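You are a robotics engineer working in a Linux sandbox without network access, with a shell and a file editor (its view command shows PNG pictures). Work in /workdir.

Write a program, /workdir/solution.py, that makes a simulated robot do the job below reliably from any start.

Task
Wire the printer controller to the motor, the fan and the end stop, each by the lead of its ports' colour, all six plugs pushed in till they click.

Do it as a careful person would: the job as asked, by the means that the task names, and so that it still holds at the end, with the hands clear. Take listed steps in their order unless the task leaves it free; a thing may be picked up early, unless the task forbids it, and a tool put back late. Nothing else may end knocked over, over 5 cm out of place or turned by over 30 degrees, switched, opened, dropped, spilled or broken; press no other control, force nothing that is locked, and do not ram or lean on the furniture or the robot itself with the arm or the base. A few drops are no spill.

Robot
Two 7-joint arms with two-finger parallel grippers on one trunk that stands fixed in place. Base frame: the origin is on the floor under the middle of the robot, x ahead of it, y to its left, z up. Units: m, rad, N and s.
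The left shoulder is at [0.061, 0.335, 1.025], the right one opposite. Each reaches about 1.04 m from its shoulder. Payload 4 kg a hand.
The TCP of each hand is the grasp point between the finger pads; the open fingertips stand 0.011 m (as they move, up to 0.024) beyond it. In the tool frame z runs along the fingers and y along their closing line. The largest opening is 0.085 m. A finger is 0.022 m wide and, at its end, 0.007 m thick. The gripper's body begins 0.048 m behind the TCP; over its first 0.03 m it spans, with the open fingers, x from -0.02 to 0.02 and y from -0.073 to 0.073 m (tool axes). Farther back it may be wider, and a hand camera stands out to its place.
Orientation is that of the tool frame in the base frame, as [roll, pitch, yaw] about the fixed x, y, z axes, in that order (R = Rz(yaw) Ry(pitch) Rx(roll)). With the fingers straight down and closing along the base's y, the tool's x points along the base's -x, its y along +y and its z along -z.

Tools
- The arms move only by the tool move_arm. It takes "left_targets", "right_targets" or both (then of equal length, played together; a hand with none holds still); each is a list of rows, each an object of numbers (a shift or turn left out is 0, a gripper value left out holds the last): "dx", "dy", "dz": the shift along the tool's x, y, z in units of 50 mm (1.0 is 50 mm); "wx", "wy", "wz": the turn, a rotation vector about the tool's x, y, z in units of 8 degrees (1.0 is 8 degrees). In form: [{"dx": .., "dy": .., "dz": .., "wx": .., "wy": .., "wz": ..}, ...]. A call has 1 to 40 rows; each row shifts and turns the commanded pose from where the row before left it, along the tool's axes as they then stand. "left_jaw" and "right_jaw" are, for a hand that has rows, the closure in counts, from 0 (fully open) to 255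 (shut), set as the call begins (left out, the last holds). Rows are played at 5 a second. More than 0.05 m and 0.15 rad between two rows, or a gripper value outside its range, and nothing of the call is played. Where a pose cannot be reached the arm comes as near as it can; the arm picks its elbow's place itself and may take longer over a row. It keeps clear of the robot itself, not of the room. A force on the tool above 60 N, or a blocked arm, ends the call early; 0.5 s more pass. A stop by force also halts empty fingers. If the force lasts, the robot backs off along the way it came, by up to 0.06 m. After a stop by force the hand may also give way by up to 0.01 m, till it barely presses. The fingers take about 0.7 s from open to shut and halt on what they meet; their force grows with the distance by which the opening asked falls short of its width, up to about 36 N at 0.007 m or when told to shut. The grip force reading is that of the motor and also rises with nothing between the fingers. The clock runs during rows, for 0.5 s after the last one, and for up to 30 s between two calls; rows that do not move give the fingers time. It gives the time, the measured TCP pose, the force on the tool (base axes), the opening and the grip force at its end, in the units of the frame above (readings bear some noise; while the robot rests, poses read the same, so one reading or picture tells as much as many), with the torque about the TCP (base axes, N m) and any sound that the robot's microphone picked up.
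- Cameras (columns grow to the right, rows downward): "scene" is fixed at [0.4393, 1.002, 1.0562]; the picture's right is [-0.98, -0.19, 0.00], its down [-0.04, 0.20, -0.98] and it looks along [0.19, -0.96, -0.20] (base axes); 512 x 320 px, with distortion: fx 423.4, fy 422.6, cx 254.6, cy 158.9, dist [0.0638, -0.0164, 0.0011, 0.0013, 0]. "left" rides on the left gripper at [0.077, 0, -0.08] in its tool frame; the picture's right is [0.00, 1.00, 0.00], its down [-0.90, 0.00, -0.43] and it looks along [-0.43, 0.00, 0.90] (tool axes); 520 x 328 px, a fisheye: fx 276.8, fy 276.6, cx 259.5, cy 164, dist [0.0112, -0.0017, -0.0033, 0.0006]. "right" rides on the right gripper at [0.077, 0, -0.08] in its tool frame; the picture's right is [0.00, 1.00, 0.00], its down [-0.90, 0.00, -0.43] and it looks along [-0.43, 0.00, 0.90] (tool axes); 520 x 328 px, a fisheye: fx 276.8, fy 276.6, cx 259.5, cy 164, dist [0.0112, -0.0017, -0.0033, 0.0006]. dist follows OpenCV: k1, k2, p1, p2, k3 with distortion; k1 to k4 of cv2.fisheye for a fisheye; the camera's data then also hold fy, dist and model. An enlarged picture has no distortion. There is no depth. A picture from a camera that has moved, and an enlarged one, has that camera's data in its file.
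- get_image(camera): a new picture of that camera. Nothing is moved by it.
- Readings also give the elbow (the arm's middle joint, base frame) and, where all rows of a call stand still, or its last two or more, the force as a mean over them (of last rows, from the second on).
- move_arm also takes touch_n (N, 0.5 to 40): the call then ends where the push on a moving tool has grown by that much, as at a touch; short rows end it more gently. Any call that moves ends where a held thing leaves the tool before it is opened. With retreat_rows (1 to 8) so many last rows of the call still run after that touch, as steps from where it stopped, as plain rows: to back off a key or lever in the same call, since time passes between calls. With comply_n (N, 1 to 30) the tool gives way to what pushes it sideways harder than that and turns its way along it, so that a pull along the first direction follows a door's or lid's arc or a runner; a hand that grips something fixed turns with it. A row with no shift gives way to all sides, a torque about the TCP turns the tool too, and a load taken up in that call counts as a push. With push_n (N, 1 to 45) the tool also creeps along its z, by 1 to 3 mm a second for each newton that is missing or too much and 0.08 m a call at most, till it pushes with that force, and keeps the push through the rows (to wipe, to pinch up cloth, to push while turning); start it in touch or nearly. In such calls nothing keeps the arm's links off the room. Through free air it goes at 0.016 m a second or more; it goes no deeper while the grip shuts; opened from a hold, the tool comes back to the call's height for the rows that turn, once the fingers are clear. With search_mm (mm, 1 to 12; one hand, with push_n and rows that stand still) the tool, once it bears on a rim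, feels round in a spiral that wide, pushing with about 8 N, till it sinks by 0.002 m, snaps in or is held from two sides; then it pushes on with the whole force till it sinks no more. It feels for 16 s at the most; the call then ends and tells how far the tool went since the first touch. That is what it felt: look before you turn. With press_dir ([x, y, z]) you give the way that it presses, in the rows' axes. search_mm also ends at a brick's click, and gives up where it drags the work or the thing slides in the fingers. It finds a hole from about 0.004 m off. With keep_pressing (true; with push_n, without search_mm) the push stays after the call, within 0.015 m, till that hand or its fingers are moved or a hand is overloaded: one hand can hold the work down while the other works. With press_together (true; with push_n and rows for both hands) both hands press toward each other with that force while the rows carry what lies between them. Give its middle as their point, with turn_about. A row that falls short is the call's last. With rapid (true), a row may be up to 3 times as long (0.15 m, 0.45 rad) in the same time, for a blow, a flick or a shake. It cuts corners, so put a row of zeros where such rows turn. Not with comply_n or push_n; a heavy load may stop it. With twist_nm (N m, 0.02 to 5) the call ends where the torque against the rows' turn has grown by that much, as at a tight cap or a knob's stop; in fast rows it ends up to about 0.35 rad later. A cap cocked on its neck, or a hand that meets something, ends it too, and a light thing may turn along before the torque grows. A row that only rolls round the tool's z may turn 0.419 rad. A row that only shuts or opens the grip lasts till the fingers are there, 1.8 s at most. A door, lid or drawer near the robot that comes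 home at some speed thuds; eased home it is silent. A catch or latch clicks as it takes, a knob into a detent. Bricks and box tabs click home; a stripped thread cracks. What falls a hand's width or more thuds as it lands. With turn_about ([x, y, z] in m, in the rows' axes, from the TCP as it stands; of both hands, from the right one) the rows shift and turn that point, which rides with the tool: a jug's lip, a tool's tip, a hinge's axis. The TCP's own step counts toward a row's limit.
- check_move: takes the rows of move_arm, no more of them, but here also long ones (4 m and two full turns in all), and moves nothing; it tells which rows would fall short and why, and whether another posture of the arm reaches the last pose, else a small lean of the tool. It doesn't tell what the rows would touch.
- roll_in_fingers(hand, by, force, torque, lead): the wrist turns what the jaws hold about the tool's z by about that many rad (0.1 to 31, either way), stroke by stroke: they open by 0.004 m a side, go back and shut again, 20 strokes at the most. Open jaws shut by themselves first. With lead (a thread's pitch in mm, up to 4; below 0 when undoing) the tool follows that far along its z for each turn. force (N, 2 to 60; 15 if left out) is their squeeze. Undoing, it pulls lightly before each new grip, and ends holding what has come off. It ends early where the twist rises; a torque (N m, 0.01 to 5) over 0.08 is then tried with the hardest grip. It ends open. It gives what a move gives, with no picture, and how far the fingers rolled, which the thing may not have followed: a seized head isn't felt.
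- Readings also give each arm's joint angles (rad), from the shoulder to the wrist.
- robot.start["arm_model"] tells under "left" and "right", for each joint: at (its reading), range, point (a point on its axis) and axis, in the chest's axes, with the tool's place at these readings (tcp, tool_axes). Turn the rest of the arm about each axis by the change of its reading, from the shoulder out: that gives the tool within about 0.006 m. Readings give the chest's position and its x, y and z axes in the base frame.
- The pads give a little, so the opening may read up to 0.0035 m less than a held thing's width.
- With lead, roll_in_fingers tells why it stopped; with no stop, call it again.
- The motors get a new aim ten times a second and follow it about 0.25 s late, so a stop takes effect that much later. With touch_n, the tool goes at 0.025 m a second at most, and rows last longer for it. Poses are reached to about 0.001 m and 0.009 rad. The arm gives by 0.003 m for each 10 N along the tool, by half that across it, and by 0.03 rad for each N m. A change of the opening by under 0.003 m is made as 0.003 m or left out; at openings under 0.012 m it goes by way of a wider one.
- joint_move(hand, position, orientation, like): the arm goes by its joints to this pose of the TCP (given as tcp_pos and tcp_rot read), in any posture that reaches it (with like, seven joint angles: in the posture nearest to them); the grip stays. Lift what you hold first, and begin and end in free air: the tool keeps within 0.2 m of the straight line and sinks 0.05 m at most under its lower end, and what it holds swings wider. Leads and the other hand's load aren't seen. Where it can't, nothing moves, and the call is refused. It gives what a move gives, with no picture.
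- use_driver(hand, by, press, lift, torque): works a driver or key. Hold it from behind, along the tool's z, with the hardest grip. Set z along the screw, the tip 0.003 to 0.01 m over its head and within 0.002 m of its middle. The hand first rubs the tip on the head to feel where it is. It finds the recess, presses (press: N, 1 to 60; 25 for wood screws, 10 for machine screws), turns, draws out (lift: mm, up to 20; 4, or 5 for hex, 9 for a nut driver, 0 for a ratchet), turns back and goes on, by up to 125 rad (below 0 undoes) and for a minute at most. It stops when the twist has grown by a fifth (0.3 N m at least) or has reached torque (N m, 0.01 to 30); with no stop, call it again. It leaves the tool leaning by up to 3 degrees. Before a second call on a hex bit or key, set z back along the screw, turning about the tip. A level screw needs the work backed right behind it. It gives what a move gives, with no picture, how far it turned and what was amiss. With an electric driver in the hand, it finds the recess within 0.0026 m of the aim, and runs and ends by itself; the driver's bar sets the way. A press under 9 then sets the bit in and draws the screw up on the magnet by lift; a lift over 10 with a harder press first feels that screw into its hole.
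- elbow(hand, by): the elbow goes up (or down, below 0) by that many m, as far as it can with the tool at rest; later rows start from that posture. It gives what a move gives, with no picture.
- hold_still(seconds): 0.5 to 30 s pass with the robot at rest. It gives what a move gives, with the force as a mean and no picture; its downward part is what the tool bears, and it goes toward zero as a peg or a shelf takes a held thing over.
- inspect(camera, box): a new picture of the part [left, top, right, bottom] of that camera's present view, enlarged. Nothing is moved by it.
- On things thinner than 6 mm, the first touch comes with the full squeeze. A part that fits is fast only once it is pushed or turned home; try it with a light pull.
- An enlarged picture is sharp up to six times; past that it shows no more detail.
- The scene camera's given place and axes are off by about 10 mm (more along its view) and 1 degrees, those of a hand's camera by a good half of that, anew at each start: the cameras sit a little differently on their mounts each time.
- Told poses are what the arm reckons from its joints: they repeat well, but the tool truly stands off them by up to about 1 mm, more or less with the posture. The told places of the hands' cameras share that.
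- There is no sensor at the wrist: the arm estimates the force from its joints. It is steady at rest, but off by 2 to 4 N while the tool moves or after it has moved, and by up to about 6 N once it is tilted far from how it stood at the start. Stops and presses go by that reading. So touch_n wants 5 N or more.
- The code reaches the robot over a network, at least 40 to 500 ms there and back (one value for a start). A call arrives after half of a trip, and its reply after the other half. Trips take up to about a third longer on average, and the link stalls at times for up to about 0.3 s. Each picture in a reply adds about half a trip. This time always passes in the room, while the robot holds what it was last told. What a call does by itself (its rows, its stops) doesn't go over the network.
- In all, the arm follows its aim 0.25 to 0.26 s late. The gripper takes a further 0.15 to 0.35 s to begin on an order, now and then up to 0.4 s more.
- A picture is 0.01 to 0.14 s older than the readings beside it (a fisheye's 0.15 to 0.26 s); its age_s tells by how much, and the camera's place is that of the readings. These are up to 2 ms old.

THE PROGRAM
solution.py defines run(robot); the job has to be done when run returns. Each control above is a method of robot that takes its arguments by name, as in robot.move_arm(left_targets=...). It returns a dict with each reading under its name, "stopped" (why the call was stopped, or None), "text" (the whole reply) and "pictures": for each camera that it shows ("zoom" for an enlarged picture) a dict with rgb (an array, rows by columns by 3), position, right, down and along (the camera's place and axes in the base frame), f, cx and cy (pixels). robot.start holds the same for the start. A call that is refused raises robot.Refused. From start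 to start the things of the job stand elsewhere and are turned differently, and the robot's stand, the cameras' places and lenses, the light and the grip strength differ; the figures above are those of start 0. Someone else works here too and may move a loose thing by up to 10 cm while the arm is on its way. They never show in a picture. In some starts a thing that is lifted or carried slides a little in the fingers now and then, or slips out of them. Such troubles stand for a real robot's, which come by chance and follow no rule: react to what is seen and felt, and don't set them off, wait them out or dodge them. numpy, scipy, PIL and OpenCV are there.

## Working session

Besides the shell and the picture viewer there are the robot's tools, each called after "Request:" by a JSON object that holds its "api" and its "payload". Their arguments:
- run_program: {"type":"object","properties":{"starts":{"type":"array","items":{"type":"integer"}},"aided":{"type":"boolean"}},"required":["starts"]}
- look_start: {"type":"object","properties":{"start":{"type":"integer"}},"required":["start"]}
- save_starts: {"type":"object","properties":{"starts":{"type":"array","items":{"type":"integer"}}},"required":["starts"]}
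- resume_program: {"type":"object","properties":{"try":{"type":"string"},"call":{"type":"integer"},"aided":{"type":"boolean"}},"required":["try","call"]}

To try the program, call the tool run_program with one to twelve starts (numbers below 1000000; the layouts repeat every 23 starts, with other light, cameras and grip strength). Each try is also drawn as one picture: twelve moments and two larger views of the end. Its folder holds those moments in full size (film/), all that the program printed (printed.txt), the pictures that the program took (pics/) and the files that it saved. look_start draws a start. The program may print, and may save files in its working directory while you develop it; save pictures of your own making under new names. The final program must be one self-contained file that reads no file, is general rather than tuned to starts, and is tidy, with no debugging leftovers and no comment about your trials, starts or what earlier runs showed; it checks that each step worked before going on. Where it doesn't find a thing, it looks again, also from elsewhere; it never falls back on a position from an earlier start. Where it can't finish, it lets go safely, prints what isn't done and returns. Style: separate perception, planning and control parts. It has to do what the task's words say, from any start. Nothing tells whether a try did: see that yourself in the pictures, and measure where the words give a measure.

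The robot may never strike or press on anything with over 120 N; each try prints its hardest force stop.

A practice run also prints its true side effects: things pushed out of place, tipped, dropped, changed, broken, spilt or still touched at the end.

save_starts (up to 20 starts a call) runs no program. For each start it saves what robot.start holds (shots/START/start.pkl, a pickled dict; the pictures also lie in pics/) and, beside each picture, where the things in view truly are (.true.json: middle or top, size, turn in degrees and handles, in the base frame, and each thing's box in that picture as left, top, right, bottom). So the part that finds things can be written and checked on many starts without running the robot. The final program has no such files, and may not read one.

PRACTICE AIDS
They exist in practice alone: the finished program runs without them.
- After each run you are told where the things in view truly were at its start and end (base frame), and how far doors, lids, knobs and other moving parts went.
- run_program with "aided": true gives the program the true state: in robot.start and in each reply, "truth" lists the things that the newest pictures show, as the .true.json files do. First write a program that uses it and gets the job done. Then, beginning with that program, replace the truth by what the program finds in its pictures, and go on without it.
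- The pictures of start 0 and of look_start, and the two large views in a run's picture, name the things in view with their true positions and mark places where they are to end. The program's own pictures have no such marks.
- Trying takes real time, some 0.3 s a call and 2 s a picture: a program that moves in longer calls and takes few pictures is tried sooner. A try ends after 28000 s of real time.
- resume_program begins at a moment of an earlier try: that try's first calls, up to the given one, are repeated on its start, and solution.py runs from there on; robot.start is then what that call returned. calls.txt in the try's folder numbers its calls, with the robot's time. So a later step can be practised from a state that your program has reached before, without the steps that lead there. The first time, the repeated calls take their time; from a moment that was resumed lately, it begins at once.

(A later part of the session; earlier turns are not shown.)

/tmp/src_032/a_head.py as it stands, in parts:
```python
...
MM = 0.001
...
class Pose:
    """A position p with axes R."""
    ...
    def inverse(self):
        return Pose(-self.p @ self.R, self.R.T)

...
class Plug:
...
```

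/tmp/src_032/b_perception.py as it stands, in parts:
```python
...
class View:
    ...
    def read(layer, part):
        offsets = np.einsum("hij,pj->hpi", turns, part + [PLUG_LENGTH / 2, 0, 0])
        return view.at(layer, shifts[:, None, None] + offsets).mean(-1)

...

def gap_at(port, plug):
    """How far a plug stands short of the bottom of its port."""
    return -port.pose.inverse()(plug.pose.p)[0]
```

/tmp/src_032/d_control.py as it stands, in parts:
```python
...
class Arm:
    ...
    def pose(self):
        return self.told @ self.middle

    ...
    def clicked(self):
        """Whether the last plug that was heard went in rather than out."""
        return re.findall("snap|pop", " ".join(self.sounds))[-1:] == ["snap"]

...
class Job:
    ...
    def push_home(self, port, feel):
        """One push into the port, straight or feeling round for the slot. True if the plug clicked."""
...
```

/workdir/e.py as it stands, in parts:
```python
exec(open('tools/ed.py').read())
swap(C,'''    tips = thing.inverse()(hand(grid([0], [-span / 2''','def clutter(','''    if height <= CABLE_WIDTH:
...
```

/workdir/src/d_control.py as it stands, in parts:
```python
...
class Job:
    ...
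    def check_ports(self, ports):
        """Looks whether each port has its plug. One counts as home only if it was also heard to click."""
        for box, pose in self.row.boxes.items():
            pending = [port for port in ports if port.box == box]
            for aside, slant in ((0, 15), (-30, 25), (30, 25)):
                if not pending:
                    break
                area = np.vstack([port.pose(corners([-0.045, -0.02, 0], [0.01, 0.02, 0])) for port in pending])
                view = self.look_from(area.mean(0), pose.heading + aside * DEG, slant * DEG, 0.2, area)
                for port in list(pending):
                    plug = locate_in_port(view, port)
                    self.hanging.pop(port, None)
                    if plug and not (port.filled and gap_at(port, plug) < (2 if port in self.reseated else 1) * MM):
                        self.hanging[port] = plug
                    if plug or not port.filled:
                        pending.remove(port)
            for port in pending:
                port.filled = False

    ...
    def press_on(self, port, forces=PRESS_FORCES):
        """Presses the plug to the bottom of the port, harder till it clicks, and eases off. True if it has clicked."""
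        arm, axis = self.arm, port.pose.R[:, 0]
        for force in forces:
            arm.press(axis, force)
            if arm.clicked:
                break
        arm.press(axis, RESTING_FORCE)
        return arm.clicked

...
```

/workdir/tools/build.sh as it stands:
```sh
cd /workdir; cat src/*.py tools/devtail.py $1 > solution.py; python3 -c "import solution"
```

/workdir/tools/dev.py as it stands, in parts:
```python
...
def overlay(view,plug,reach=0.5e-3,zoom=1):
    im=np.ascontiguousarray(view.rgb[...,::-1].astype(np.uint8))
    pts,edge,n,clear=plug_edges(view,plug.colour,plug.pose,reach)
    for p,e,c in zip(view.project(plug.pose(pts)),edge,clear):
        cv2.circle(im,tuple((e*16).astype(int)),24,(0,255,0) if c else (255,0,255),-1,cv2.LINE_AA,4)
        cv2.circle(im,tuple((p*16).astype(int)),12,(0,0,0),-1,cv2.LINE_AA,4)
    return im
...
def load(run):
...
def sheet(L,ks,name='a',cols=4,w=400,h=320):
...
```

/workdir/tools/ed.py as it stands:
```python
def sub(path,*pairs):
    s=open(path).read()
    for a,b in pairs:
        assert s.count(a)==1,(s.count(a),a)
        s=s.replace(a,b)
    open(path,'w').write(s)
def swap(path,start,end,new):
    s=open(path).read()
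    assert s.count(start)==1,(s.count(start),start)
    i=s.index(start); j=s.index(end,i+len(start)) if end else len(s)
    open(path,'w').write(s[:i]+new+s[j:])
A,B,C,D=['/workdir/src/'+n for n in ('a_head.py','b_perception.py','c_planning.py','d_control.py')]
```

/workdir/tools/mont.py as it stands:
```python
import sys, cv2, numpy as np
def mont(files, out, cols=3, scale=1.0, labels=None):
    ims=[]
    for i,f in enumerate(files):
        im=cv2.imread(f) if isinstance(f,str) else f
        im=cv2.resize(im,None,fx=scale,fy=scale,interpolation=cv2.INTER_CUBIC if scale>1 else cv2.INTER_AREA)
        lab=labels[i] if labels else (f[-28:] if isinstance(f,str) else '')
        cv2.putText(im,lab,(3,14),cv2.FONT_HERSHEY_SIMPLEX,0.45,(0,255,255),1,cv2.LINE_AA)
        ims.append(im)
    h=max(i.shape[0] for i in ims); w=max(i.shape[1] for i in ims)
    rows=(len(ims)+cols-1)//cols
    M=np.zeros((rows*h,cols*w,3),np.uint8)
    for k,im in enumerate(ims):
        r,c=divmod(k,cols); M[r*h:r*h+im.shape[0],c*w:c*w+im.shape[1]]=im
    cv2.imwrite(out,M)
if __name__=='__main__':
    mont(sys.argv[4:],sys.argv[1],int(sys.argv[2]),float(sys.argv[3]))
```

```bash
cd /workdir; grep -n -A22 "insert( end stop/yellow" runs/033_start2010/out.txt | head -36 | sed -e 's/ q \[[^]]*\] e \[[^]]*\]//' | cut -c1-210; python3 - <<'E'
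exec(open('tools/dev.py').read())
L=load('033_start2010')
ks=[k for k in L if k in (82,83,84,85,96,97,98,142,188,243,244)]
print(ks)
sheet(L,ks,cols=3,w=420,h=460)
E
```

```text
142:     > insert( end stop/yellow )
143-       #81 t203 move 12 {'touch_n': 10} <[825.9 173.5 787.7] [-145.2    9.7  -83.6]> F [-0.4, 2.7, -0.9] o 18.9
144-       > check_hold( end stop/yellow )
145-         > look_in_hand( [3, 1, 3, 8, 8, 0.3000] )
146-           #82 inspect [213, 184, 301, 289]
147-         < look_in_hand Plug(yellow <[-16.98   0.14  19.9 ] [-146.6  -11.6 -179.7]> s=0.83)
148-       > push_home( end stop/yellow feel=False)
149-         #83 t206 move 5 {'touch_n': 12} <[826.4 201.3 786.9] [-145.9    9.4  -83.7]> F [1.0, 1.8, -1.3] o 18.5
150-         #84 t208 move 5 {'touch_n': 8} <[826.6 207.4 787.7] [-145.9    9.4  -83.7]> F [0.4, 2.5, -1.4] o 18.5
151-         #85 t210 move 4 {'touch_n': 8} <[826.2 212.8 787.5] [-146.3    9.6  -83.3]> F [-0.3, 1.5, -1.5] o 18.5
152-         #86 t211 move 4 {'touch_n': 8} <[826.7 217.7 787.3] [-145.9    9.5  -83.7]> F [-0.4, 2.6, -1.3] o 18.5
153-         #87 t216 move 20 {'touch_n': 21} <[826.3 223.5 787.9] [-146.6    8.5  -84.8]> F [0.4, -10.2, -3.1] o 18.5
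154-         > press_on( end stop/yellow )
155-           #88 t219 move 8 {'push_n': 29, 'press_dir': [-0.98, 0.0, 0.18]} <[825.4 224.3 788.6] [-146.9    7.2  -86.4]> F [0.1, 1.4, -2.2] o 18.9 stops so far: 1 stopped in row 8 (left hand): the arm was bl
156-           #89 t222 move 8 {'push_n': 36, 'press_dir': [-0.99, 0.01, 0.14]} <[824.7 228.6 789.2] [-147.4    4.9  -89. ]> F [0.3, -0.7, -1.5] o 18.9 stops so far: 2 stopped in row 8 (left hand): the arm was 
157-           #90 t225 move 8 {'push_n': 44, 'press_dir': [-1.0, 0.03, 0.08]} <[824.1 234.1 790.8] [-147.6    2.8  -91.1]> F [0.0, -0.6, -2.0] o 18.5 stops so far: 3 stopped in row 8 (left hand): the arm was b
158-           #91 t227 move 8 {'push_n': 4, 'press_dir': [-1.0, 0.04, 0.03]} <[824.1 234.1 790.7] [-147.6    2.7  -91.1]> F [-0.7, -3.8, -0.9] o 18.5 stops so far: 3
159-         < press_on False
160-       < push_home False
161-       > draw_out( end stop/yellow )
162-         #92 t232 move 20 {'touch_n': 40} <[824.8 213.4 790. ] [-147.6    2.9  -91.2]> F [0.6, 1.8, -1.4] o 18.5 stops so far: 3
163-         #93 t234 move 6 {'touch_n': 40} <[824.4 207.8 790.5] [-147.6    2.9  -91.2]> F [0.9, 2.2, -0.5] o 18.5 stops so far: 3
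164-       #94 t237 move 10 {'touch_n': 12} <[826.  172.6 787.4] [-146.2    9.2  -83.8]> F [-1.0, 2.9, -1.0] o 18.5 stops so far: 3
--
270:     > insert( end stop/yellow )
271-       #141 t360 move 12 {'touch_n': 10} <[825.2 172.8 788.5] [-145.     9.6  -82.9]> F [0.9, 1.4, -1.3] o 18.5 stops so far: 3
272-       > check_hold( end stop/yellow )
273-         > look_in_hand( [3, 1, 3, 8, 8, 0.3000] )
274-           #142 inspect [213, 184, 301, 289]
275-         < look_in_hand Plug(yellow <[-17.02  -0.3   19.45] [-155.2  -13.4 -179.3]> s=0.67)
276-       > push_home( end stop/yellow feel=False)
277-         #143 t364 move 5 {'touch_n': 12} <[828.4 201.3 787.6] [-154.5   12.1  -84.2]> F [0.3, 0.9, -0.1] o 18.5 stops so far: 3
278-         #144 t366 move 5 {'touch_n': 8} <[829.  207.  787.3] [-154.7   11.7  -84.2]> F [-0.1, 1.2, -0.9] o 18.5 stops so far: 3
279-         #145 t367 move 4 {'touch_n': 8} <[829.  212.7 787.8] [-154.2   12.   -83.8]> F [1.1, 1.0, -0.2] o 18.5 stops so far: 3
280-         #146 t369 move 4 {'touch_n': 8} <[828.6 217.  787.7] [-154.4   11.6  -83.8]> F [0.6, 0.7, 1.3] o 18.5 stops so far: 3
281-         #147 t374 move 20 {'touch_n': 21} <[828.5 225.2 787.9] [-154.6   11.5  -84.8]> F [-1.3, -9.4, -0.8] o 18.5 stops so far: 3
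[82, 97, 142, 188, 243]
```

```bash
cd /workdir; python3 - <<'E'
exec(open('tools/dev.py').read())
L=load('033_start2010')
import re
txt=open('runs/033_start2010/out.txt').read().split('\n')
ims=[]
for k in (82,142,188,243):
    i=next(i for i,l in enumerate(txt) if f'#{k} inspect' in l)
    m=re.search(r'Plug\((\w+) <\[([^\]]*)\] \[([^\]]*)\]> s=([\d.]+)',txt[i+1]); print(k,txt[i+1].strip())
    held=Pose(np.array(m[2].split(),float)*MM,Rotation.from_euler('xyz',np.array(m[3].split(),float),degrees=True).as_matrix())
    e=L[k]; im=overlay(e['view'],Plug(m[1],e['hand']@held)); ims.append(im)
sheet(L,ims,cols=4,w=440,h=560)
E
```

```text
82 < look_in_hand Plug(yellow <[-16.98   0.14  19.9 ] [-146.6  -11.6 -179.7]> s=0.83)
142 < look_in_hand Plug(yellow <[-17.02  -0.3   19.45] [-155.2  -13.4 -179.3]> s=0.67)
188 < look_in_hand Plug(red <[-16.87   0.27  20.27] [-151.7   -9.3  179.6]> s=0.51)
243 < look_in_hand Plug(red <[-17.66  -0.1   20.68] [-140.7  -11.5  179.9]> s=1.00)
```

View /workdir/view/a.png

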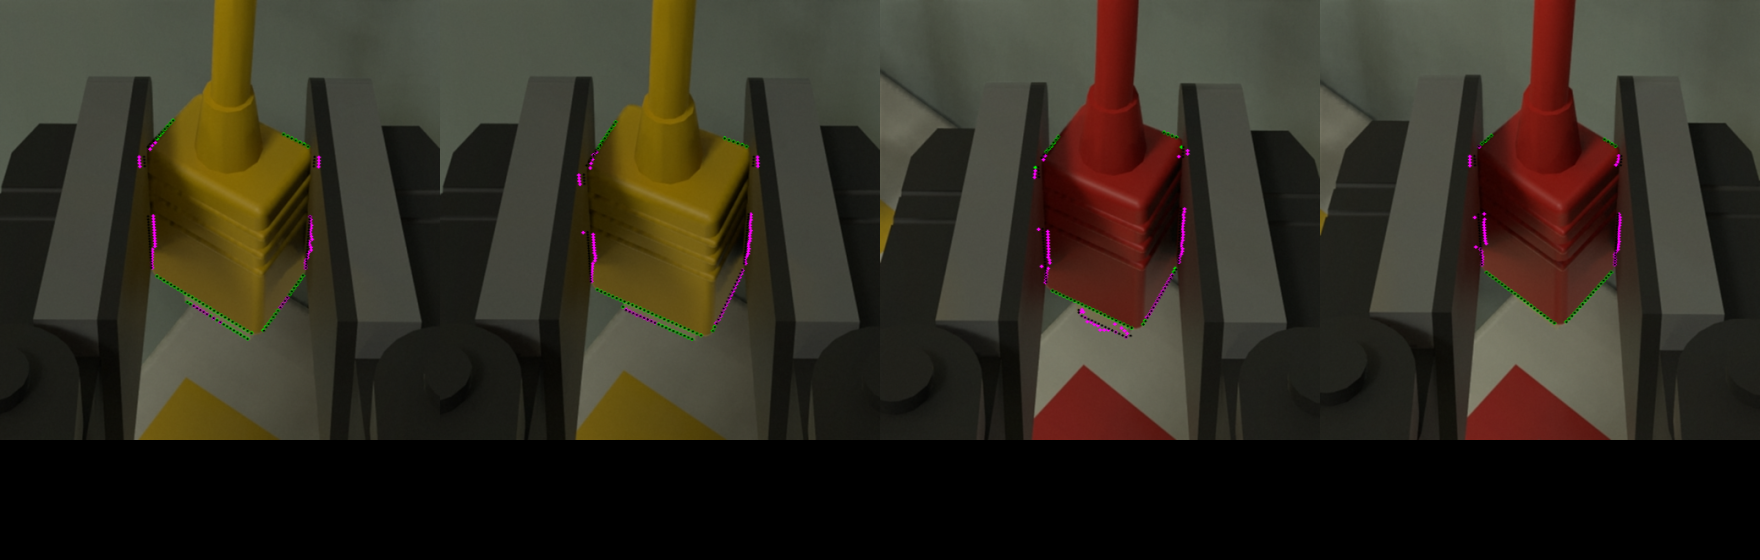

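```bash
cd /workdir; cat > /tmp/st2.py <<'E'
import re,glob,sys,numpy as np
def g(l):
    m=re.search(r'<\[([^\]]*)\] \[([^\]]*)\]> F \[([^\]]*)\]',l); return np.array(m[1].split(),float),np.array(m[2].split(),float),np.array(m[3].split(','),float)
clicks=[]
for f in sorted(glob.glob('runs/0[23]*_start*/out.txt')):
    if f<'runs/026': continue
    L=open(f).read().split('\n')
    for i,l in enumerate(L):
        if '> push_home(' in l:
            j=i+1; seq=[]
            while j<len(L) and '< push_home' not in L[j] and '! push_home' not in L[j]: seq.append(L[j]); j+=1
            mv=[q for q in seq if re.search(r'#\d+ t',q)]
            cr=[q for q in mv if "'touch_n': 8" in q]
            if not cr: continue
            p0,e0,_=g(cr[-1]); ax=1 if abs(abs(e0[2])-90)<35 else 0
            seat=p0[ax]+10.5
            rest=mv[mv.index(cr[-1])+1:]
            out=[]
            for q in rest:
                m=re.search(r"'push_n': (\d+)",q); tag=(m[1]+('s' if 'search' in q else '')) if m else 'T'
                out.append((tag,g(q)[0][ax]-seat,'snap' in q))
            first=next((o for o in out if o[2]),None)
            if first and first[0]!='T': clicks.append((first[0],first[1],abs(abs(e0[0])-180)>10))
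            if not first or first[0] not in ('T','29') or 'feel=True' in l:
                print(f[5:8],f.split('start')[1][:-8].ljust(5),l.strip()[12:28].ljust(16),'R' if abs(abs(e0[0])-180)>10 else ' ',' '.join(f"{t}:{d:+.1f}{'*' if s else ''}" for t,d,s in out))
for t in ('29','36','44'):
    for R in (False,True):
        d=[c[1] for c in clicks if c[0]==t and c[2]==R]
        if d: print(t,R,len(d),np.percentile(d,[0,10,50,90,100]).round(1))
E
python3 /tmp/st2.py
```

```text
028 316    end stop/yellow R T:-6.1 29:-5.1 36:+4.0* 4:+4.1
028 401    end stop/yellow R T:-4.6 29:-3.9 36:+5.4* 4:+5.4
028 503    motor/blue feel   T:-5.5 29:-4.8 36:+1.9* 4:+0.9
028 512    end stop/yellow   T:-6.0 29:-5.6 36:-4.4 44:-2.6 4:-2.5
028 512    end stop/yellow   29s:+3.3 29:+4.3 36:+5.6 44:+8.0* 4:+8.0
028 520    end stop/yellow   T:-5.6 29:-5.2 36:+2.5* 4:+1.5
028 522    end stop/yellow R T:-5.4 29:-4.4 36:+3.3* 4:+3.2
028 536    motor/blue feel   T:-5.8 29:-5.5 36:-4.3 44:-2.0 4:-3.1
028 536    motor/blue feel   29s:+2.8 29:+3.9 36:+5.4* 4:+5.3
030 1012   end stop/yellow   T:-6.1 29:-5.4 36:-4.1 44:+6.8* 4:+6.8
030 1015   end stop/yellow R T:-6.7 29:-5.0 36:+2.9* 4:+2.8
030 1022   end stop/yellow R T:-4.4 29:-4.0 36:+1.1 44:+4.6 4:+4.7
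030 1022   controller/yell   T:-4.8 29:-4.5 36:+1.8* 4:+1.1
030 1022   end stop/yellow R T:-5.7 29:-4.9 36:+5.8* 4:+5.8
030 1023   motor/blue feel   T:-6.0 29:-4.3 36:+1.7* 4:+1.0
030 1023   controller/blue   T:-4.5 29:-3.8 36:+2.2* 4:+0.9
032 1026   end stop/yellow   T:-6.1 29:-5.5 36:-3.9 44:+6.0* 4:+6.1
032 1031   end stop/yellow R T:-6.3 29:-5.9 36:-5.3 44:-3.9 4:-3.9
032 1031   end stop/yellow R 12s:-4.0 29:+0.8* 4:+0.5
033 2001   motor/blue feel   T:-4.5 29:-2.9 36:+3.8* 4:+3.0
033 2010   end stop/yellow R T:-4.7 29:-3.9 36:+0.4 44:+5.9 4:+5.9
033 2010   fan/red feel=Fa R T:-2.8 29:+1.1 36:+6.9 44:+8.3 4:+8.3
033 2011   controller/yell   T:-4.8 29:-4.0 36:+3.3* 4:+2.6
033 2011   end stop/yellow R T:-6.1 29:-0.8 36:+5.8* 4:+5.8
29 False 98 [-0.4  0.4  1.4  2.4  3.8]
29 True 18 [0.6 0.8 1.8 2.8 3.8]
36 False 8 [1.7 1.8 2.4 4.3 5.4]
36 True 6 [2.9 3.1 4.7 5.8 5.8]
44 False 3 [6.  6.2 6.8 7.8 8. ]
```

```bash
cd /workdir; grep -n "gap_at" src/*.py; python3 - <<'E'
exec(open('tools/ed.py').read())
sub(B,('''def gap_at(port, plug):
    """How far a plug stands short of the bottom of its port."""
    return -port.pose.inverse()(plug.pose.p)[0]''','''def gap_at(port, pose):
    """How far a plug at pose stands short of the bottom of its port."""
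    return -port.pose.inverse()(pose.p)[0]'''))
sub(D,('''                    if plug and not (port.filled and gap_at(port, plug) < (2 if port in self.reseated else 1) * MM):
''','''                    allowed = (2 if port in self.reseated else 1) * MM
                    if plug and not (port.filled and gap_at(port, plug.pose) < allowed):
'''),
('''        """Presses the plug to the bottom of the port, harder till it clicks, and eases off. True if it has clicked."""
''','''        """Presses the plug in, harder till it clicks or has slid in the fingers, and eases off. True if it clicked."""
'''),
('''            if arm.clicked:
                break
''','''            if arm.clicked or gap_at(port, arm.pose @ self.load.pose) < 0:
                break
'''))
E
diff -r src /tmp/src_032
cat > /tmp/st3.py <<'E'
import re,glob,sys,numpy as np
from scipy.spatial.transform import Rotation as Rot
def g(l):
    m=re.search(r'<\[([^\]]*)\] \[([^\]]*)\]>',l); return np.array(m[1].split(),float),Rot.from_euler('xyz',np.array(m[2].split(),float),degrees=True)
for f in sorted(glob.glob('runs/0[23]*_start*/out.txt')):
    if f<'runs/026': continue
    L=open(f).read().split('\n')
    for i,l in enumerate(L):
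        if '> push_home(' in l:
            look=next((L[j] for j in range(i,max(i-12,0),-1) if '< look_in_hand' in L[j]),None)
            held=g(look)[0]
            j=i+1; seq=[]
            while j<len(L) and '< push_home' not in L[j] and '! push_home' not in L[j]: seq.append(L[j]); j+=1
            mv=[q for q in seq if re.search(r'#\d+ t',q)]
            cr=[q for q in mv if "'touch_n': 8" in q]
            if not cr: continue
            p0,R0=g(cr[-1]); e0=R0.as_euler('xyz',degrees=True); ax=1 if abs(abs(e0[2])-90)<35 else 0
            seat=(p0+R0.apply(held))[ax]+10.5
            out=[]
            for q in mv[mv.index(cr[-1])+1:]:
                m=re.search(r"'push_n': (\d+)",q); tag=(m[1]+('s' if 'search' in q else '')) if m else 'T'
                p,R=g(q); out.append((tag,(p+R.apply(held))[ax]-seat,'snap' in q))
            first=next((o for o in out if o[2]),None)
            if not first or first[0] not in ('T','29') or 'feel=True' in l:
                print(f[5:8],f.split('start')[1][:-8].ljust(5),l.strip()[12:28].ljust(16),'R' if abs(abs(e0[0])-180)>10 else ' ',' '.join(f"{t}:{d:+.1f}{'*' if s else ''}" for t,d,s in out))
E
python3 /tmp/st3.py
```

```text
src/b_perception.py:548:def gap_at(port, plug):
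src/d_control.py:268:                    if plug and not (port.filled and gap_at(port, plug) < (2 if port in self.reseated else 1) * MM):
diff -r src/b_perception.py /tmp/src_032/b_perception.py
548,550c548,550
< def gap_at(port, pose):
<     """How far a plug at pose stands short of the bottom of its port."""
<     return -port.pose.inverse()(pose.p)[0]
---
> def gap_at(port, plug):
>     """How far a plug stands short of the bottom of its port."""
>     return -port.pose.inverse()(plug.pose.p)[0]
diff -r src/d_control.py /tmp/src_032/d_control.py
268,269c268
<                     allowed = (2 if port in self.reseated else 1) * MM
<                     if plug and not (port.filled and gap_at(port, plug.pose) < allowed):
---
>                     if plug and not (port.filled and gap_at(port, plug) < (2 if port in self.reseated else 1) * MM):
409c408
<         """Presses the plug in, harder till it clicks or has slid in the fingers, and eases off. True if it clicked."""
---
>         """Presses the plug to the bottom of the port, harder till it clicks, and eases off. True if it has clicked."""
413c412
<             if arm.clicked or gap_at(port, arm.pose @ self.load.pose) < 0:
---
>             if arm.clicked:
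028 316    end stop/yellow R T:-6.5 29:-5.8 36:+2.9* 4:+2.9
028 401    end stop/yellow R T:-4.9 29:-4.6 36:+4.3* 4:+4.3
028 503    motor/blue feel   T:-5.7 29:-5.3 36:+1.1* 4:+0.9
028 512    end stop/yellow   T:-6.2 29:-6.2 36:-5.8 44:-6.1 4:-6.0
028 512    end stop/yellow   29s:-0.5 29:-0.3 36:-0.0 44:+0.3* 4:+0.3
028 520    end stop/yellow   T:-5.8 29:-5.9 36:+1.5* 4:+1.3
028 522    end stop/yellow R T:-5.7 29:-5.1 36:+2.3* 4:+2.2
028 536    motor/blue feel   T:-6.1 29:-6.1 36:-5.2 44:-3.5 4:-3.2
028 536    motor/blue feel   29s:-1.0 29:-0.6 36:+1.5* 4:+1.5
030 1012   end stop/yellow   T:-6.2 29:-5.8 36:-5.2 44:+4.7* 4:+4.7
030 1015   end stop/yellow R T:-6.9 29:-5.7 36:+1.9* 4:+1.8
030 1022   end stop/yellow R T:-4.8 29:-4.8 36:+0.0 44:+2.2 4:+2.2
030 1022   controller/yell   T:-5.2 29:-5.2 36:+0.9* 4:+1.0
030 1022   end stop/yellow R T:-6.1 29:-5.7 36:+4.7* 4:+4.7
030 1023   motor/blue feel   T:-6.2 29:-5.0 36:+0.9* 4:+1.0
030 1023   controller/blue   T:-4.9 29:-4.6 36:+1.2* 4:+0.7
032 1026   end stop/yellow   T:-6.2 29:-6.0 36:-5.1 44:+3.7* 4:+3.7
032 1031   end stop/yellow R T:-6.7 29:-6.7 36:-6.6 44:-6.7 4:-6.7
032 1031   end stop/yellow R 12s:-4.6 29:-0.3* 4:-0.1
033 2001   motor/blue feel   T:-4.8 29:-3.9 36:+2.5* 4:+2.7
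033 2010   end stop/yellow R T:-5.1 29:-4.9 36:-1.6 44:+2.9 4:+2.9
033 2010   fan/red feel=Fa R T:-3.2 29:+0.2 36:+5.7 44:+5.8 4:+5.8
033 2011   controller/yell   T:-5.2 29:-4.9 36:+2.1* 4:+2.1
033 2011   end stop/yellow R T:-6.4 29:-1.5 36:+4.5* 4:+4.5
```

```bash
cd /workdir; sh tools/build.sh; python3 -c "import ast;ast.parse(open('solution.py').read())"; awk 'length>120{print FILENAME": "FNR}' src/*.py; cp -r src /tmp/src_034
```

```text
(no output)
```

Request:
{"api": "run_program", "payload": {"starts": [2013,2014,2015,2016,2017,2018,2019,2020,2021,2022,2023,2010]}}

```text
start 2013: the program ran to its end; ended at 637 s after 302 calls; force stops 0; side effects: none; picture: runs/034_start2013/film.png
truly, at the start (base frame, m): blue lead middle [0.603, 0.35, 0.744]; blue plug middle [0.644, 0.448, 0.746], turned -54.0 degrees; blue plug middle [0.717, 0.358, 0.745], turned -60.0 degrees; red lead middle [0.594, 0.344, 0.743]; red plug middle [0.686, 0.397, 0.745], turned -87.0 degrees; red plug middle [0.691, 0.298, 0.745], turned -86.0 degrees; yellow lead middle [0.624, 0.066, 0.743]; yellow plug middle [0.703, 0.142, 0.745], turned -76.0 degrees; yellow plug middle [0.73, 0.036, 0.745], turned -76.0 degrees; two way terminal block middle [0.558, -0.2, 0.75], turned -82.0 degrees; red stepper driver middle [0.638, -0.05, 0.751], turned -94.0 degrees; purple stepper driver middle [0.638, -0.105, 0.751], turned -78.0 degrees; four way terminal block middle [0.558, -0.26, 0.75], turned -96.0 degrees
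truly, at the end (base frame, m): blue lead middle [0.66, 0.342, 0.76]; blue plug middle [0.736, 0.439, 0.774], turned -86.0 degrees; blue plug middle [0.736, 0.329, 0.773], turned -87.0 degrees; red lead middle [0.647, 0.215, 0.757]; red plug middle [0.736, 0.28, 0.774], turned -90.0 degrees; red plug middle [0.736, 0.14, 0.774], turned -90.0 degrees; yellow lead middle [0.647, 0.148, 0.757]; yellow plug middle [0.737, 0.23, 0.774], turned -90.0 degrees; yellow plug middle [0.736, 0.065, 0.774], turned -90.0 degrees; red stepper driver middle [0.638, -0.05, 0.751], turned -94.0 degrees; finned heat sink middle [0.558, -0.335, 0.748], turned -85.0 degrees; four way terminal block middle [0.558, -0.26, 0.75], turned -96.0 degrees; purple stepper driver middle [0.698, -0.05, 0.751], turned -99.0 degrees
Setback: the red plug did not get to a free spot.
Setback: the red lead did not come up freely.
Done: all six plugs clicked and are seen to be home.

start 2014: the program ran to its end; ended at 750 s after 302 calls; force stops 0; side effects: none; picture: runs/034_start2014/film.png
truly, at the start (base frame, m): blue lead middle [0.419, 0.178, 0.743]; blue plug middle [0.407, 0.284, 0.745], turned -22.0 degrees; blue plug middle [0.5, 0.247, 0.745], turned -22.0 degrees; red lead middle [0.666, 0.105, 0.743]; red plug middle [0.585, 0.175, 0.745], turned 21.0 degrees; red plug middle [0.679, 0.211, 0.745], turned 21.0 degrees; yellow lead middle [0.836, 0.117, 0.743]; yellow plug middle [0.769, 0.205, 0.745], turned 7.0 degrees; yellow plug middle [0.879, 0.219, 0.745], turned 7.0 degrees
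truly, at the end (base frame, m): blue lead middle [0.515, 0.146, 0.754]; blue plug middle [0.46, 0.236, 0.774], turned 0.0 degrees; blue plug middle [0.57, 0.236, 0.773], turned 0.0 degrees; red lead middle [0.673, 0.161, 0.802]; red plug middle [0.62, 0.236, 0.774], turned 0.0 degrees; red plug middle [0.759, 0.236, 0.775], turned -4.0 degrees; yellow lead middle [0.753, 0.147, 0.757]; yellow plug middle [0.67, 0.236, 0.774], turned 0.0 degrees; yellow plug middle [0.835, 0.236, 0.774], turned -1.0 degrees; red stepper driver middle [0.95, 0.138, 0.751], turned -4.0 degrees
Setback: there is no way to take hold of the yellow lead.
Done: all six plugs clicked and are seen to be home.

start 2015: the program ran to its end; ended at 605 s after 250 calls; force stops 0; side effects: none; picture: runs/034_start2015/film.png
truly, at the start (base frame, m): blue lead middle [0.604, 0.504, 0.743]; blue plug middle [0.706, 0.535, 0.745], turned -101.0 degrees; blue plug middle [0.687, 0.437, 0.745], turned -101.0 degrees; red lead middle [0.585, 0.247, 0.743]; red plug middle [0.66, 0.322, 0.745], turned -73.0 degrees; red plug middle [0.689, 0.226, 0.745], turned -73.0 degrees; yellow lead middle [0.618, 0.093, 0.743]; yellow plug middle [0.727, 0.111, 0.745], turned -111.0 degrees; yellow plug middle [0.688, 0.008, 0.745], turned -111.0 degrees; two way terminal block middle [0.558, -0.2, 0.75], turned -82.0 degrees; red stepper driver middle [0.638, -0.05, 0.751], turned -94.0 degrees; purple stepper driver middle [0.638, -0.105, 0.751], turned -78.0 degrees
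truly, at the end (base frame, m): blue lead middle [0.644, 0.385, 0.757]; blue plug middle [0.737, 0.44, 0.774], turned -90.0 degrees; blue plug middle [0.736, 0.33, 0.774], turned -90.0 degrees; red lead middle [0.646, 0.21, 0.757]; red plug middle [0.736, 0.28, 0.774], turned -90.0 degrees; red plug middle [0.736, 0.14, 0.774], turned -90.0 degrees; yellow lead middle [0.647, 0.147, 0.759]; yellow plug middle [0.736, 0.229, 0.774], turned -89.0 degrees; yellow plug middle [0.736, 0.065, 0.774], turned -90.0 degrees; red stepper driver middle [0.638, -0.05, 0.751], turned -94.0 degrees; finned heat sink middle [0.558, -0.335, 0.748], turned -85.0 degrees; four way terminal block middle [0.558, -0.26, 0.75], turned -96.0 degrees; purple stepper driver middle [0.698, -0.05, 0.751], turned -99.0 degrees
Setback: the red plug was not found on a close look.
Setback: the red plug was not found on a close look.
Done: all six plugs clicked and are seen to be home.

start 2016: the program ran to its end; ended at 466 s after 222 calls; force stops 0; side effects: none; picture: runs/034_start2016/film.png
truly, at the start (base frame, m): blue lead middle [0.531, 0.349, 0.744]; blue plug middle [0.637, 0.368, 0.745], turned -107.0 degrees; blue plug middle [0.606, 0.273, 0.746], turned -108.0 degrees; red lead middle [0.568, 0.274, 0.743]; red plug middle [0.662, 0.325, 0.745], turned -89.0 degrees; red plug middle [0.663, 0.225, 0.745], turned -89.0 degrees; yellow lead middle [0.611, 0.108, 0.743]; yellow plug middle [0.713, 0.148, 0.745], turned -98.0 degrees; yellow plug middle [0.697, 0.04, 0.745], turned -98.0 degrees; two way terminal block middle [0.558, -0.2, 0.75], turned -82.0 degrees; red stepper driver middle [0.638, -0.05, 0.751], turned -94.0 degrees; purple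 stepper driver middle [0.638, -0.105, 0.751], turned -78.0 degrees; four way terminal block middle [0.558, -0.26, 0.75], turned -96.0 degrees
truly, at the end (base frame, m): blue lead middle [0.644, 0.385, 0.757]; blue plug middle [0.737, 0.44, 0.774], turned -90.0 degrees; blue plug middle [0.736, 0.33, 0.774], turned -90.0 degrees; red lead middle [0.646, 0.21, 0.758]; red plug middle [0.737, 0.28, 0.774], turned -90.0 degrees; red plug middle [0.737, 0.14, 0.774], turned -90.0 degrees; yellow lead middle [0.647, 0.146, 0.757]; yellow plug middle [0.737, 0.23, 0.774], turned -90.0 degrees; yellow plug middle [0.736, 0.065, 0.774], turned -90.0 degrees; red stepper driver middle [0.638, -0.05, 0.751], turned -94.0 degrees; finned heat sink middle [0.558, -0.335, 0.748], turned -85.0 degrees; four way terminal block middle [0.558, -0.26, 0.75], turned -96.0 degrees; purple stepper driver middle [0.698, -0.05, 0.751], turned -99.0 degrees
Done: all six plugs clicked and are seen to be home.

start 2017: the program ran to its end; ended at 623 s after 279 calls; force stops 0; side effects: none; picture: runs/034_start2017/film.png
truly, at the start (base frame, m): blue lead middle [0.42, 0.075, 0.743]; blue plug middle [0.435, 0.181, 0.745], turned -36.0 degrees; blue plug middle [0.516, 0.122, 0.745], turned -36.0 degrees; red lead middle [0.671, 0.053, 0.743]; red plug middle [0.611, 0.136, 0.745], turned 12.0 degrees; red plug middle [0.709, 0.158, 0.745], turned 12.0 degrees; yellow lead middle [0.832, 0.027, 0.743]; yellow plug middle [0.732, 0.073, 0.745], turned 35.0 degrees; yellow plug middle [0.822, 0.137, 0.745], turned 35.0 degrees
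truly, at the end (base frame, m): blue lead middle [0.515, 0.144, 0.757]; blue plug middle [0.46, 0.236, 0.774], turned 0.0 degrees; blue plug middle [0.57, 0.236, 0.774], turned 0.0 degrees; red lead middle [0.682, 0.146, 0.758]; red plug middle [0.62, 0.236, 0.774], turned 0.0 degrees; red plug middle [0.76, 0.236, 0.774], turned 0.0 degrees; yellow lead middle [0.755, 0.147, 0.756]; yellow plug middle [0.67, 0.236, 0.774], turned 0.0 degrees; yellow plug middle [0.835, 0.236, 0.774], turned -1.0 degrees; red stepper driver middle [0.95, 0.138, 0.751], turned -4.0 degrees
Done: all six plugs clicked and are seen to be home.

start 2018: the program ran to its end; ended at 607 s after 288 calls; force stops 0; side effects: none; picture: runs/034_start2018/film.png
truly, at the start (base frame, m): blue lead middle [0.476, 0.15, 0.744]; blue plug middle [0.443, 0.252, 0.745], turned -11.0 degrees; blue plug middle [0.542, 0.234, 0.746], turned -10.0 degrees; red lead middle [0.553, 0.197, 0.743]; red plug middle [0.551, 0.304, 0.745], turned -27.0 degrees; red plug middle [0.641, 0.258, 0.745], turned -27.0 degrees; yellow lead middle [0.866, 0.253, 0.743]; yellow plug middle [0.781, 0.323, 0.745], turned 20.0 degrees; yellow plug middle [0.884, 0.361, 0.745], turned 21.0 degrees
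truly, at the end (base frame, m): blue lead middle [0.515, 0.244, 0.758]; blue plug middle [0.46, 0.336, 0.774], turned 0.0 degrees; blue plug middle [0.57, 0.336, 0.774], turned 0.0 degrees; red lead middle [0.689, 0.247, 0.756]; red plug middle [0.62, 0.336, 0.774], turned 0.0 degrees; red plug middle [0.76, 0.336, 0.773], turned 0.0 degrees; yellow lead middle [0.753, 0.247, 0.756]; yellow plug middle [0.67, 0.336, 0.774], turned 0.0 degrees; yellow plug middle [0.835, 0.336, 0.774], turned -1.0 degrees; red stepper driver middle [0.95, 0.238, 0.751], turned -4.0 degrees; purple stepper driver middle [0.95, 0.298, 0.751], turned -9.0 degrees
Done: all six plugs clicked and are seen to be home.

start 2019: the program ran to its end; ended at 729 s after 329 calls; force stops 0; side effects: none; picture: runs/034_start2019/film.png
truly, at the start (base frame, m): blue lead middle [0.482, 0.041, 0.744]; blue plug middle [0.41, 0.12, 0.745], turned 18.0 degrees; blue plug middle [0.496, 0.143, 0.745], turned 19.0 degrees; red lead middle [0.588, 0.067, 0.743]; red plug middle [0.557, 0.168, 0.745], turned -11.0 degrees; red plug middle [0.654, 0.151, 0.745], turned -11.0 degrees; yellow lead middle [0.736, 0.116, 0.743]; yellow plug middle [0.748, 0.226, 0.745], turned -36.0 degrees; yellow plug middle [0.836, 0.16, 0.745], turned -36.0 degrees
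truly, at the end (base frame, m): blue lead middle [0.515, 0.144, 0.758]; blue plug middle [0.46, 0.236, 0.774], turned 0.0 degrees; blue plug middle [0.57, 0.236, 0.774], turned 0.0 degrees; red lead middle [0.689, 0.146, 0.757]; red plug middle [0.62, 0.236, 0.774], turned 0.0 degrees; red plug middle [0.76, 0.236, 0.773], turned 0.0 degrees; yellow lead middle [0.752, 0.147, 0.757]; yellow plug middle [0.67, 0.236, 0.774], turned 0.0 degrees; yellow plug middle [0.834, 0.236, 0.774], turned -3.0 degrees; red stepper driver middle [0.95, 0.138, 0.751], turned -4.0 degrees; purple stepper driver middle [0.95, 0.198, 0.751], turned -9.0 degrees
Setback: the blue plug slid too far in the fingers.
Done: all six plugs clicked and are seen to be home.

start 2020: the program ran to its end; ended at 696 s after 277 calls; force stops 0; side effects: none; picture: runs/034_start2020/film.png
truly, at the start (base frame, m): blue lead middle [0.465, 0.21, 0.743]; blue plug middle [0.392, 0.288, 0.745], turned 15.0 degrees; blue plug middle [0.489, 0.314, 0.745], turned 15.0 degrees; red lead middle [0.697, 0.248, 0.743]; red plug middle [0.627, 0.329, 0.745], turned 13.0 degrees; red plug middle [0.724, 0.351, 0.745], turned 13.0 degrees; yellow lead middle [0.807, 0.158, 0.743]; yellow plug middle [0.721, 0.227, 0.746], turned 21.0 degrees; yellow plug middle [0.823, 0.267, 0.745], turned 21.0 degrees
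truly, at the end (base frame, m): blue lead middle [0.514, 0.244, 0.758]; blue plug middle [0.46, 0.336, 0.774], turned -1.0 degrees; blue plug middle [0.57, 0.336, 0.774], turned -2.0 degrees; red lead middle [0.689, 0.246, 0.757]; red plug middle [0.62, 0.336, 0.774], turned 0.0 degrees; red plug middle [0.76, 0.336, 0.774], turned -1.0 degrees; yellow lead middle [0.751, 0.247, 0.76]; yellow plug middle [0.67, 0.336, 0.775], turned -1.0 degrees; yellow plug middle [0.835, 0.336, 0.773], turned -1.0 degrees; red stepper driver middle [0.95, 0.238, 0.751], turned -4.0 degrees; purple stepper driver middle [0.95, 0.298, 0.751], turned -9.0 degrees
Setback: the fingers came down on something.
Done: all six plugs clicked and are seen to be home.

start 2021: the program ran to its end; ended at 439 s after 211 calls; force stops 0; side effects: none; picture: runs/034_start2021/film.png
truly, at the start (base frame, m): blue lead middle [0.615, 0.424, 0.743]; blue plug middle [0.71, 0.474, 0.745], turned -90.0 degrees; blue plug middle [0.709, 0.374, 0.745], turned -90.0 degrees; red lead middle [0.563, 0.364, 0.744]; red plug middle [0.66, 0.409, 0.745], turned -93.0 degrees; red plug middle [0.654, 0.309, 0.745], turned -93.0 degrees; yellow lead middle [0.578, 0.0, 0.743]; yellow plug middle [0.626, 0.099, 0.745], turned -56.0 degrees; yellow plug middle [0.687, 0.007, 0.745], turned -56.0 degrees; finned heat sink middle [0.558, -0.335, 0.748], turned -85.0 degrees; four way terminal block middle [0.558, -0.26, 0.75], turned -96.0 degrees; two way terminal block middle [0.558, -0.2, 0.75], turned -82.0 degrees
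truly, at the end (base frame, m): blue lead middle [0.644, 0.384, 0.757]; blue plug middle [0.737, 0.44, 0.774], turned -90.0 degrees; blue plug middle [0.737, 0.33, 0.774], turned -90.0 degrees; red lead middle [0.646, 0.209, 0.757]; red plug middle [0.737, 0.28, 0.774], turned -90.0 degrees; red plug middle [0.737, 0.14, 0.774], turned -90.0 degrees; yellow lead middle [0.647, 0.148, 0.759]; yellow plug middle [0.736, 0.23, 0.774], turned -90.0 degrees; yellow plug middle [0.736, 0.065, 0.774], turned -90.0 degrees; red stepper driver middle [0.638, -0.05, 0.751], turned -94.0 degrees; finned heat sink middle [0.558, -0.335, 0.748], turned -85.0 degrees; four way terminal block middle [0.558, -0.26, 0.75], turned -96.0 degrees; purple stepper driver middle [0.698, -0.05, 0.751], turned -99.0 degrees
Done: all six plugs clicked and are seen to be home.

start 2022: the program ran to its end; ended at 712 s after 298 calls; force stops 0; side effects: none; picture: runs/034_start2022/film.png
truly, at the start (base frame, m): blue lead middle [0.442, 0.169, 0.743]; blue plug middle [0.408, 0.27, 0.745], turned -9.0 degrees; blue plug middle [0.506, 0.254, 0.745], turned -9.0 degrees; red lead middle [0.682, 0.12, 0.743]; red plug middle [0.592, 0.178, 0.745], turned 29.0 degrees; red plug middle [0.679, 0.227, 0.745], turned 29.0 degrees; yellow lead middle [0.822, 0.1, 0.743]; yellow plug middle [0.772, 0.198, 0.745], turned -3.0 degrees; yellow plug middle [0.882, 0.192, 0.745], turned -3.0 degrees
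truly, at the end (base frame, m): blue lead middle [0.514, 0.144, 0.757]; blue plug middle [0.46, 0.236, 0.774], turned 0.0 degrees; blue plug middle [0.57, 0.236, 0.774], turned 0.0 degrees; red lead middle [0.69, 0.146, 0.757]; red plug middle [0.62, 0.236, 0.774], turned 0.0 degrees; red plug middle [0.76, 0.236, 0.774], turned 0.0 degrees; yellow lead middle [0.755, 0.147, 0.759]; yellow plug middle [0.67, 0.236, 0.774], turned 0.0 degrees; yellow plug middle [0.835, 0.236, 0.774], turned -1.0 degrees
Done: all six plugs clicked and are seen to be home.

start 2023: the program ran to its end; ended at 583 s after 272 calls; force stops 0; side effects: none; picture: runs/034_start2023/film.png
truly, at the start (base frame, m): blue lead middle [0.401, 0.189, 0.743]; blue plug middle [0.401, 0.296, 0.745], turned -28.0 degrees; blue plug middle [0.489, 0.249, 0.745], turned -28.0 degrees; red lead middle [0.597, 0.162, 0.743]; red plug middle [0.536, 0.25, 0.745], turned 7.0 degrees; red plug middle [0.636, 0.262, 0.745], turned 7.0 degrees; yellow lead middle [0.793, 0.103, 0.743]; yellow plug middle [0.746, 0.203, 0.745], turned -5.0 degrees; yellow plug middle [0.856, 0.193, 0.745], turned -5.0 degrees
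truly, at the end (base frame, m): blue lead middle [0.514, 0.194, 0.758]; blue plug middle [0.46, 0.286, 0.774], turned -1.0 degrees; blue plug middle [0.57, 0.286, 0.774], turned 0.0 degrees; red lead middle [0.69, 0.196, 0.758]; red plug middle [0.62, 0.286, 0.774], turned 0.0 degrees; red plug middle [0.76, 0.286, 0.774], turned 0.0 degrees; yellow lead middle [0.752, 0.197, 0.756]; yellow plug middle [0.67, 0.286, 0.774], turned 0.0 degrees; yellow plug middle [0.835, 0.286, 0.774], turned -1.0 degrees; red stepper driver middle [0.95, 0.188, 0.751], turned -4.0 degrees
Done: all six plugs clicked and are seen to be home.

start 2010: the program ran to its end; ended at 905 s after 361 calls; force stops 0; side effects: none; picture: runs/034_start2010/film.png
truly, at the start (base frame, m): blue lead middle [0.474, 0.043, 0.743]; blue plug middle [0.399, 0.118, 0.745], turned 17.0 degrees; blue plug middle [0.495, 0.148, 0.745], turned 17.0 degrees; red lead middle [0.551, 0.131, 0.743]; red plug middle [0.51, 0.237, 0.745], turned -15.0 degrees; red plug middle [0.606, 0.212, 0.745], turned -15.0 degrees; yellow lead middle [0.769, 0.09, 0.743]; yellow plug middle [0.744, 0.197, 0.745], turned -17.0 degrees; yellow plug middle [0.849, 0.165, 0.745], turned -17.0 degrees
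truly, at the end (base frame, m): blue lead middle [0.515, 0.144, 0.757]; blue plug middle [0.46, 0.236, 0.774], turned 0.0 degrees; blue plug middle [0.57, 0.236, 0.773], turned 0.0 degrees; red lead middle [0.703, 0.147, 0.759]; red plug middle [0.62, 0.236, 0.774], turned 0.0 degrees; red plug middle [0.76, 0.236, 0.774], turned 0.0 degrees; yellow lead middle [0.753, 0.147, 0.756]; yellow plug middle [0.67, 0.236, 0.774], turned 0.0 degrees; yellow plug middle [0.835, 0.236, 0.774], turned 0.0 degrees; red stepper driver middle [0.95, 0.138, 0.751], turned -4.0 degrees
Setback: the yellow plug slid too far in the fingers.
Setback: the yellow plug slid too far in the fingers.
Done: all six plugs clicked and are seen to be home.
```

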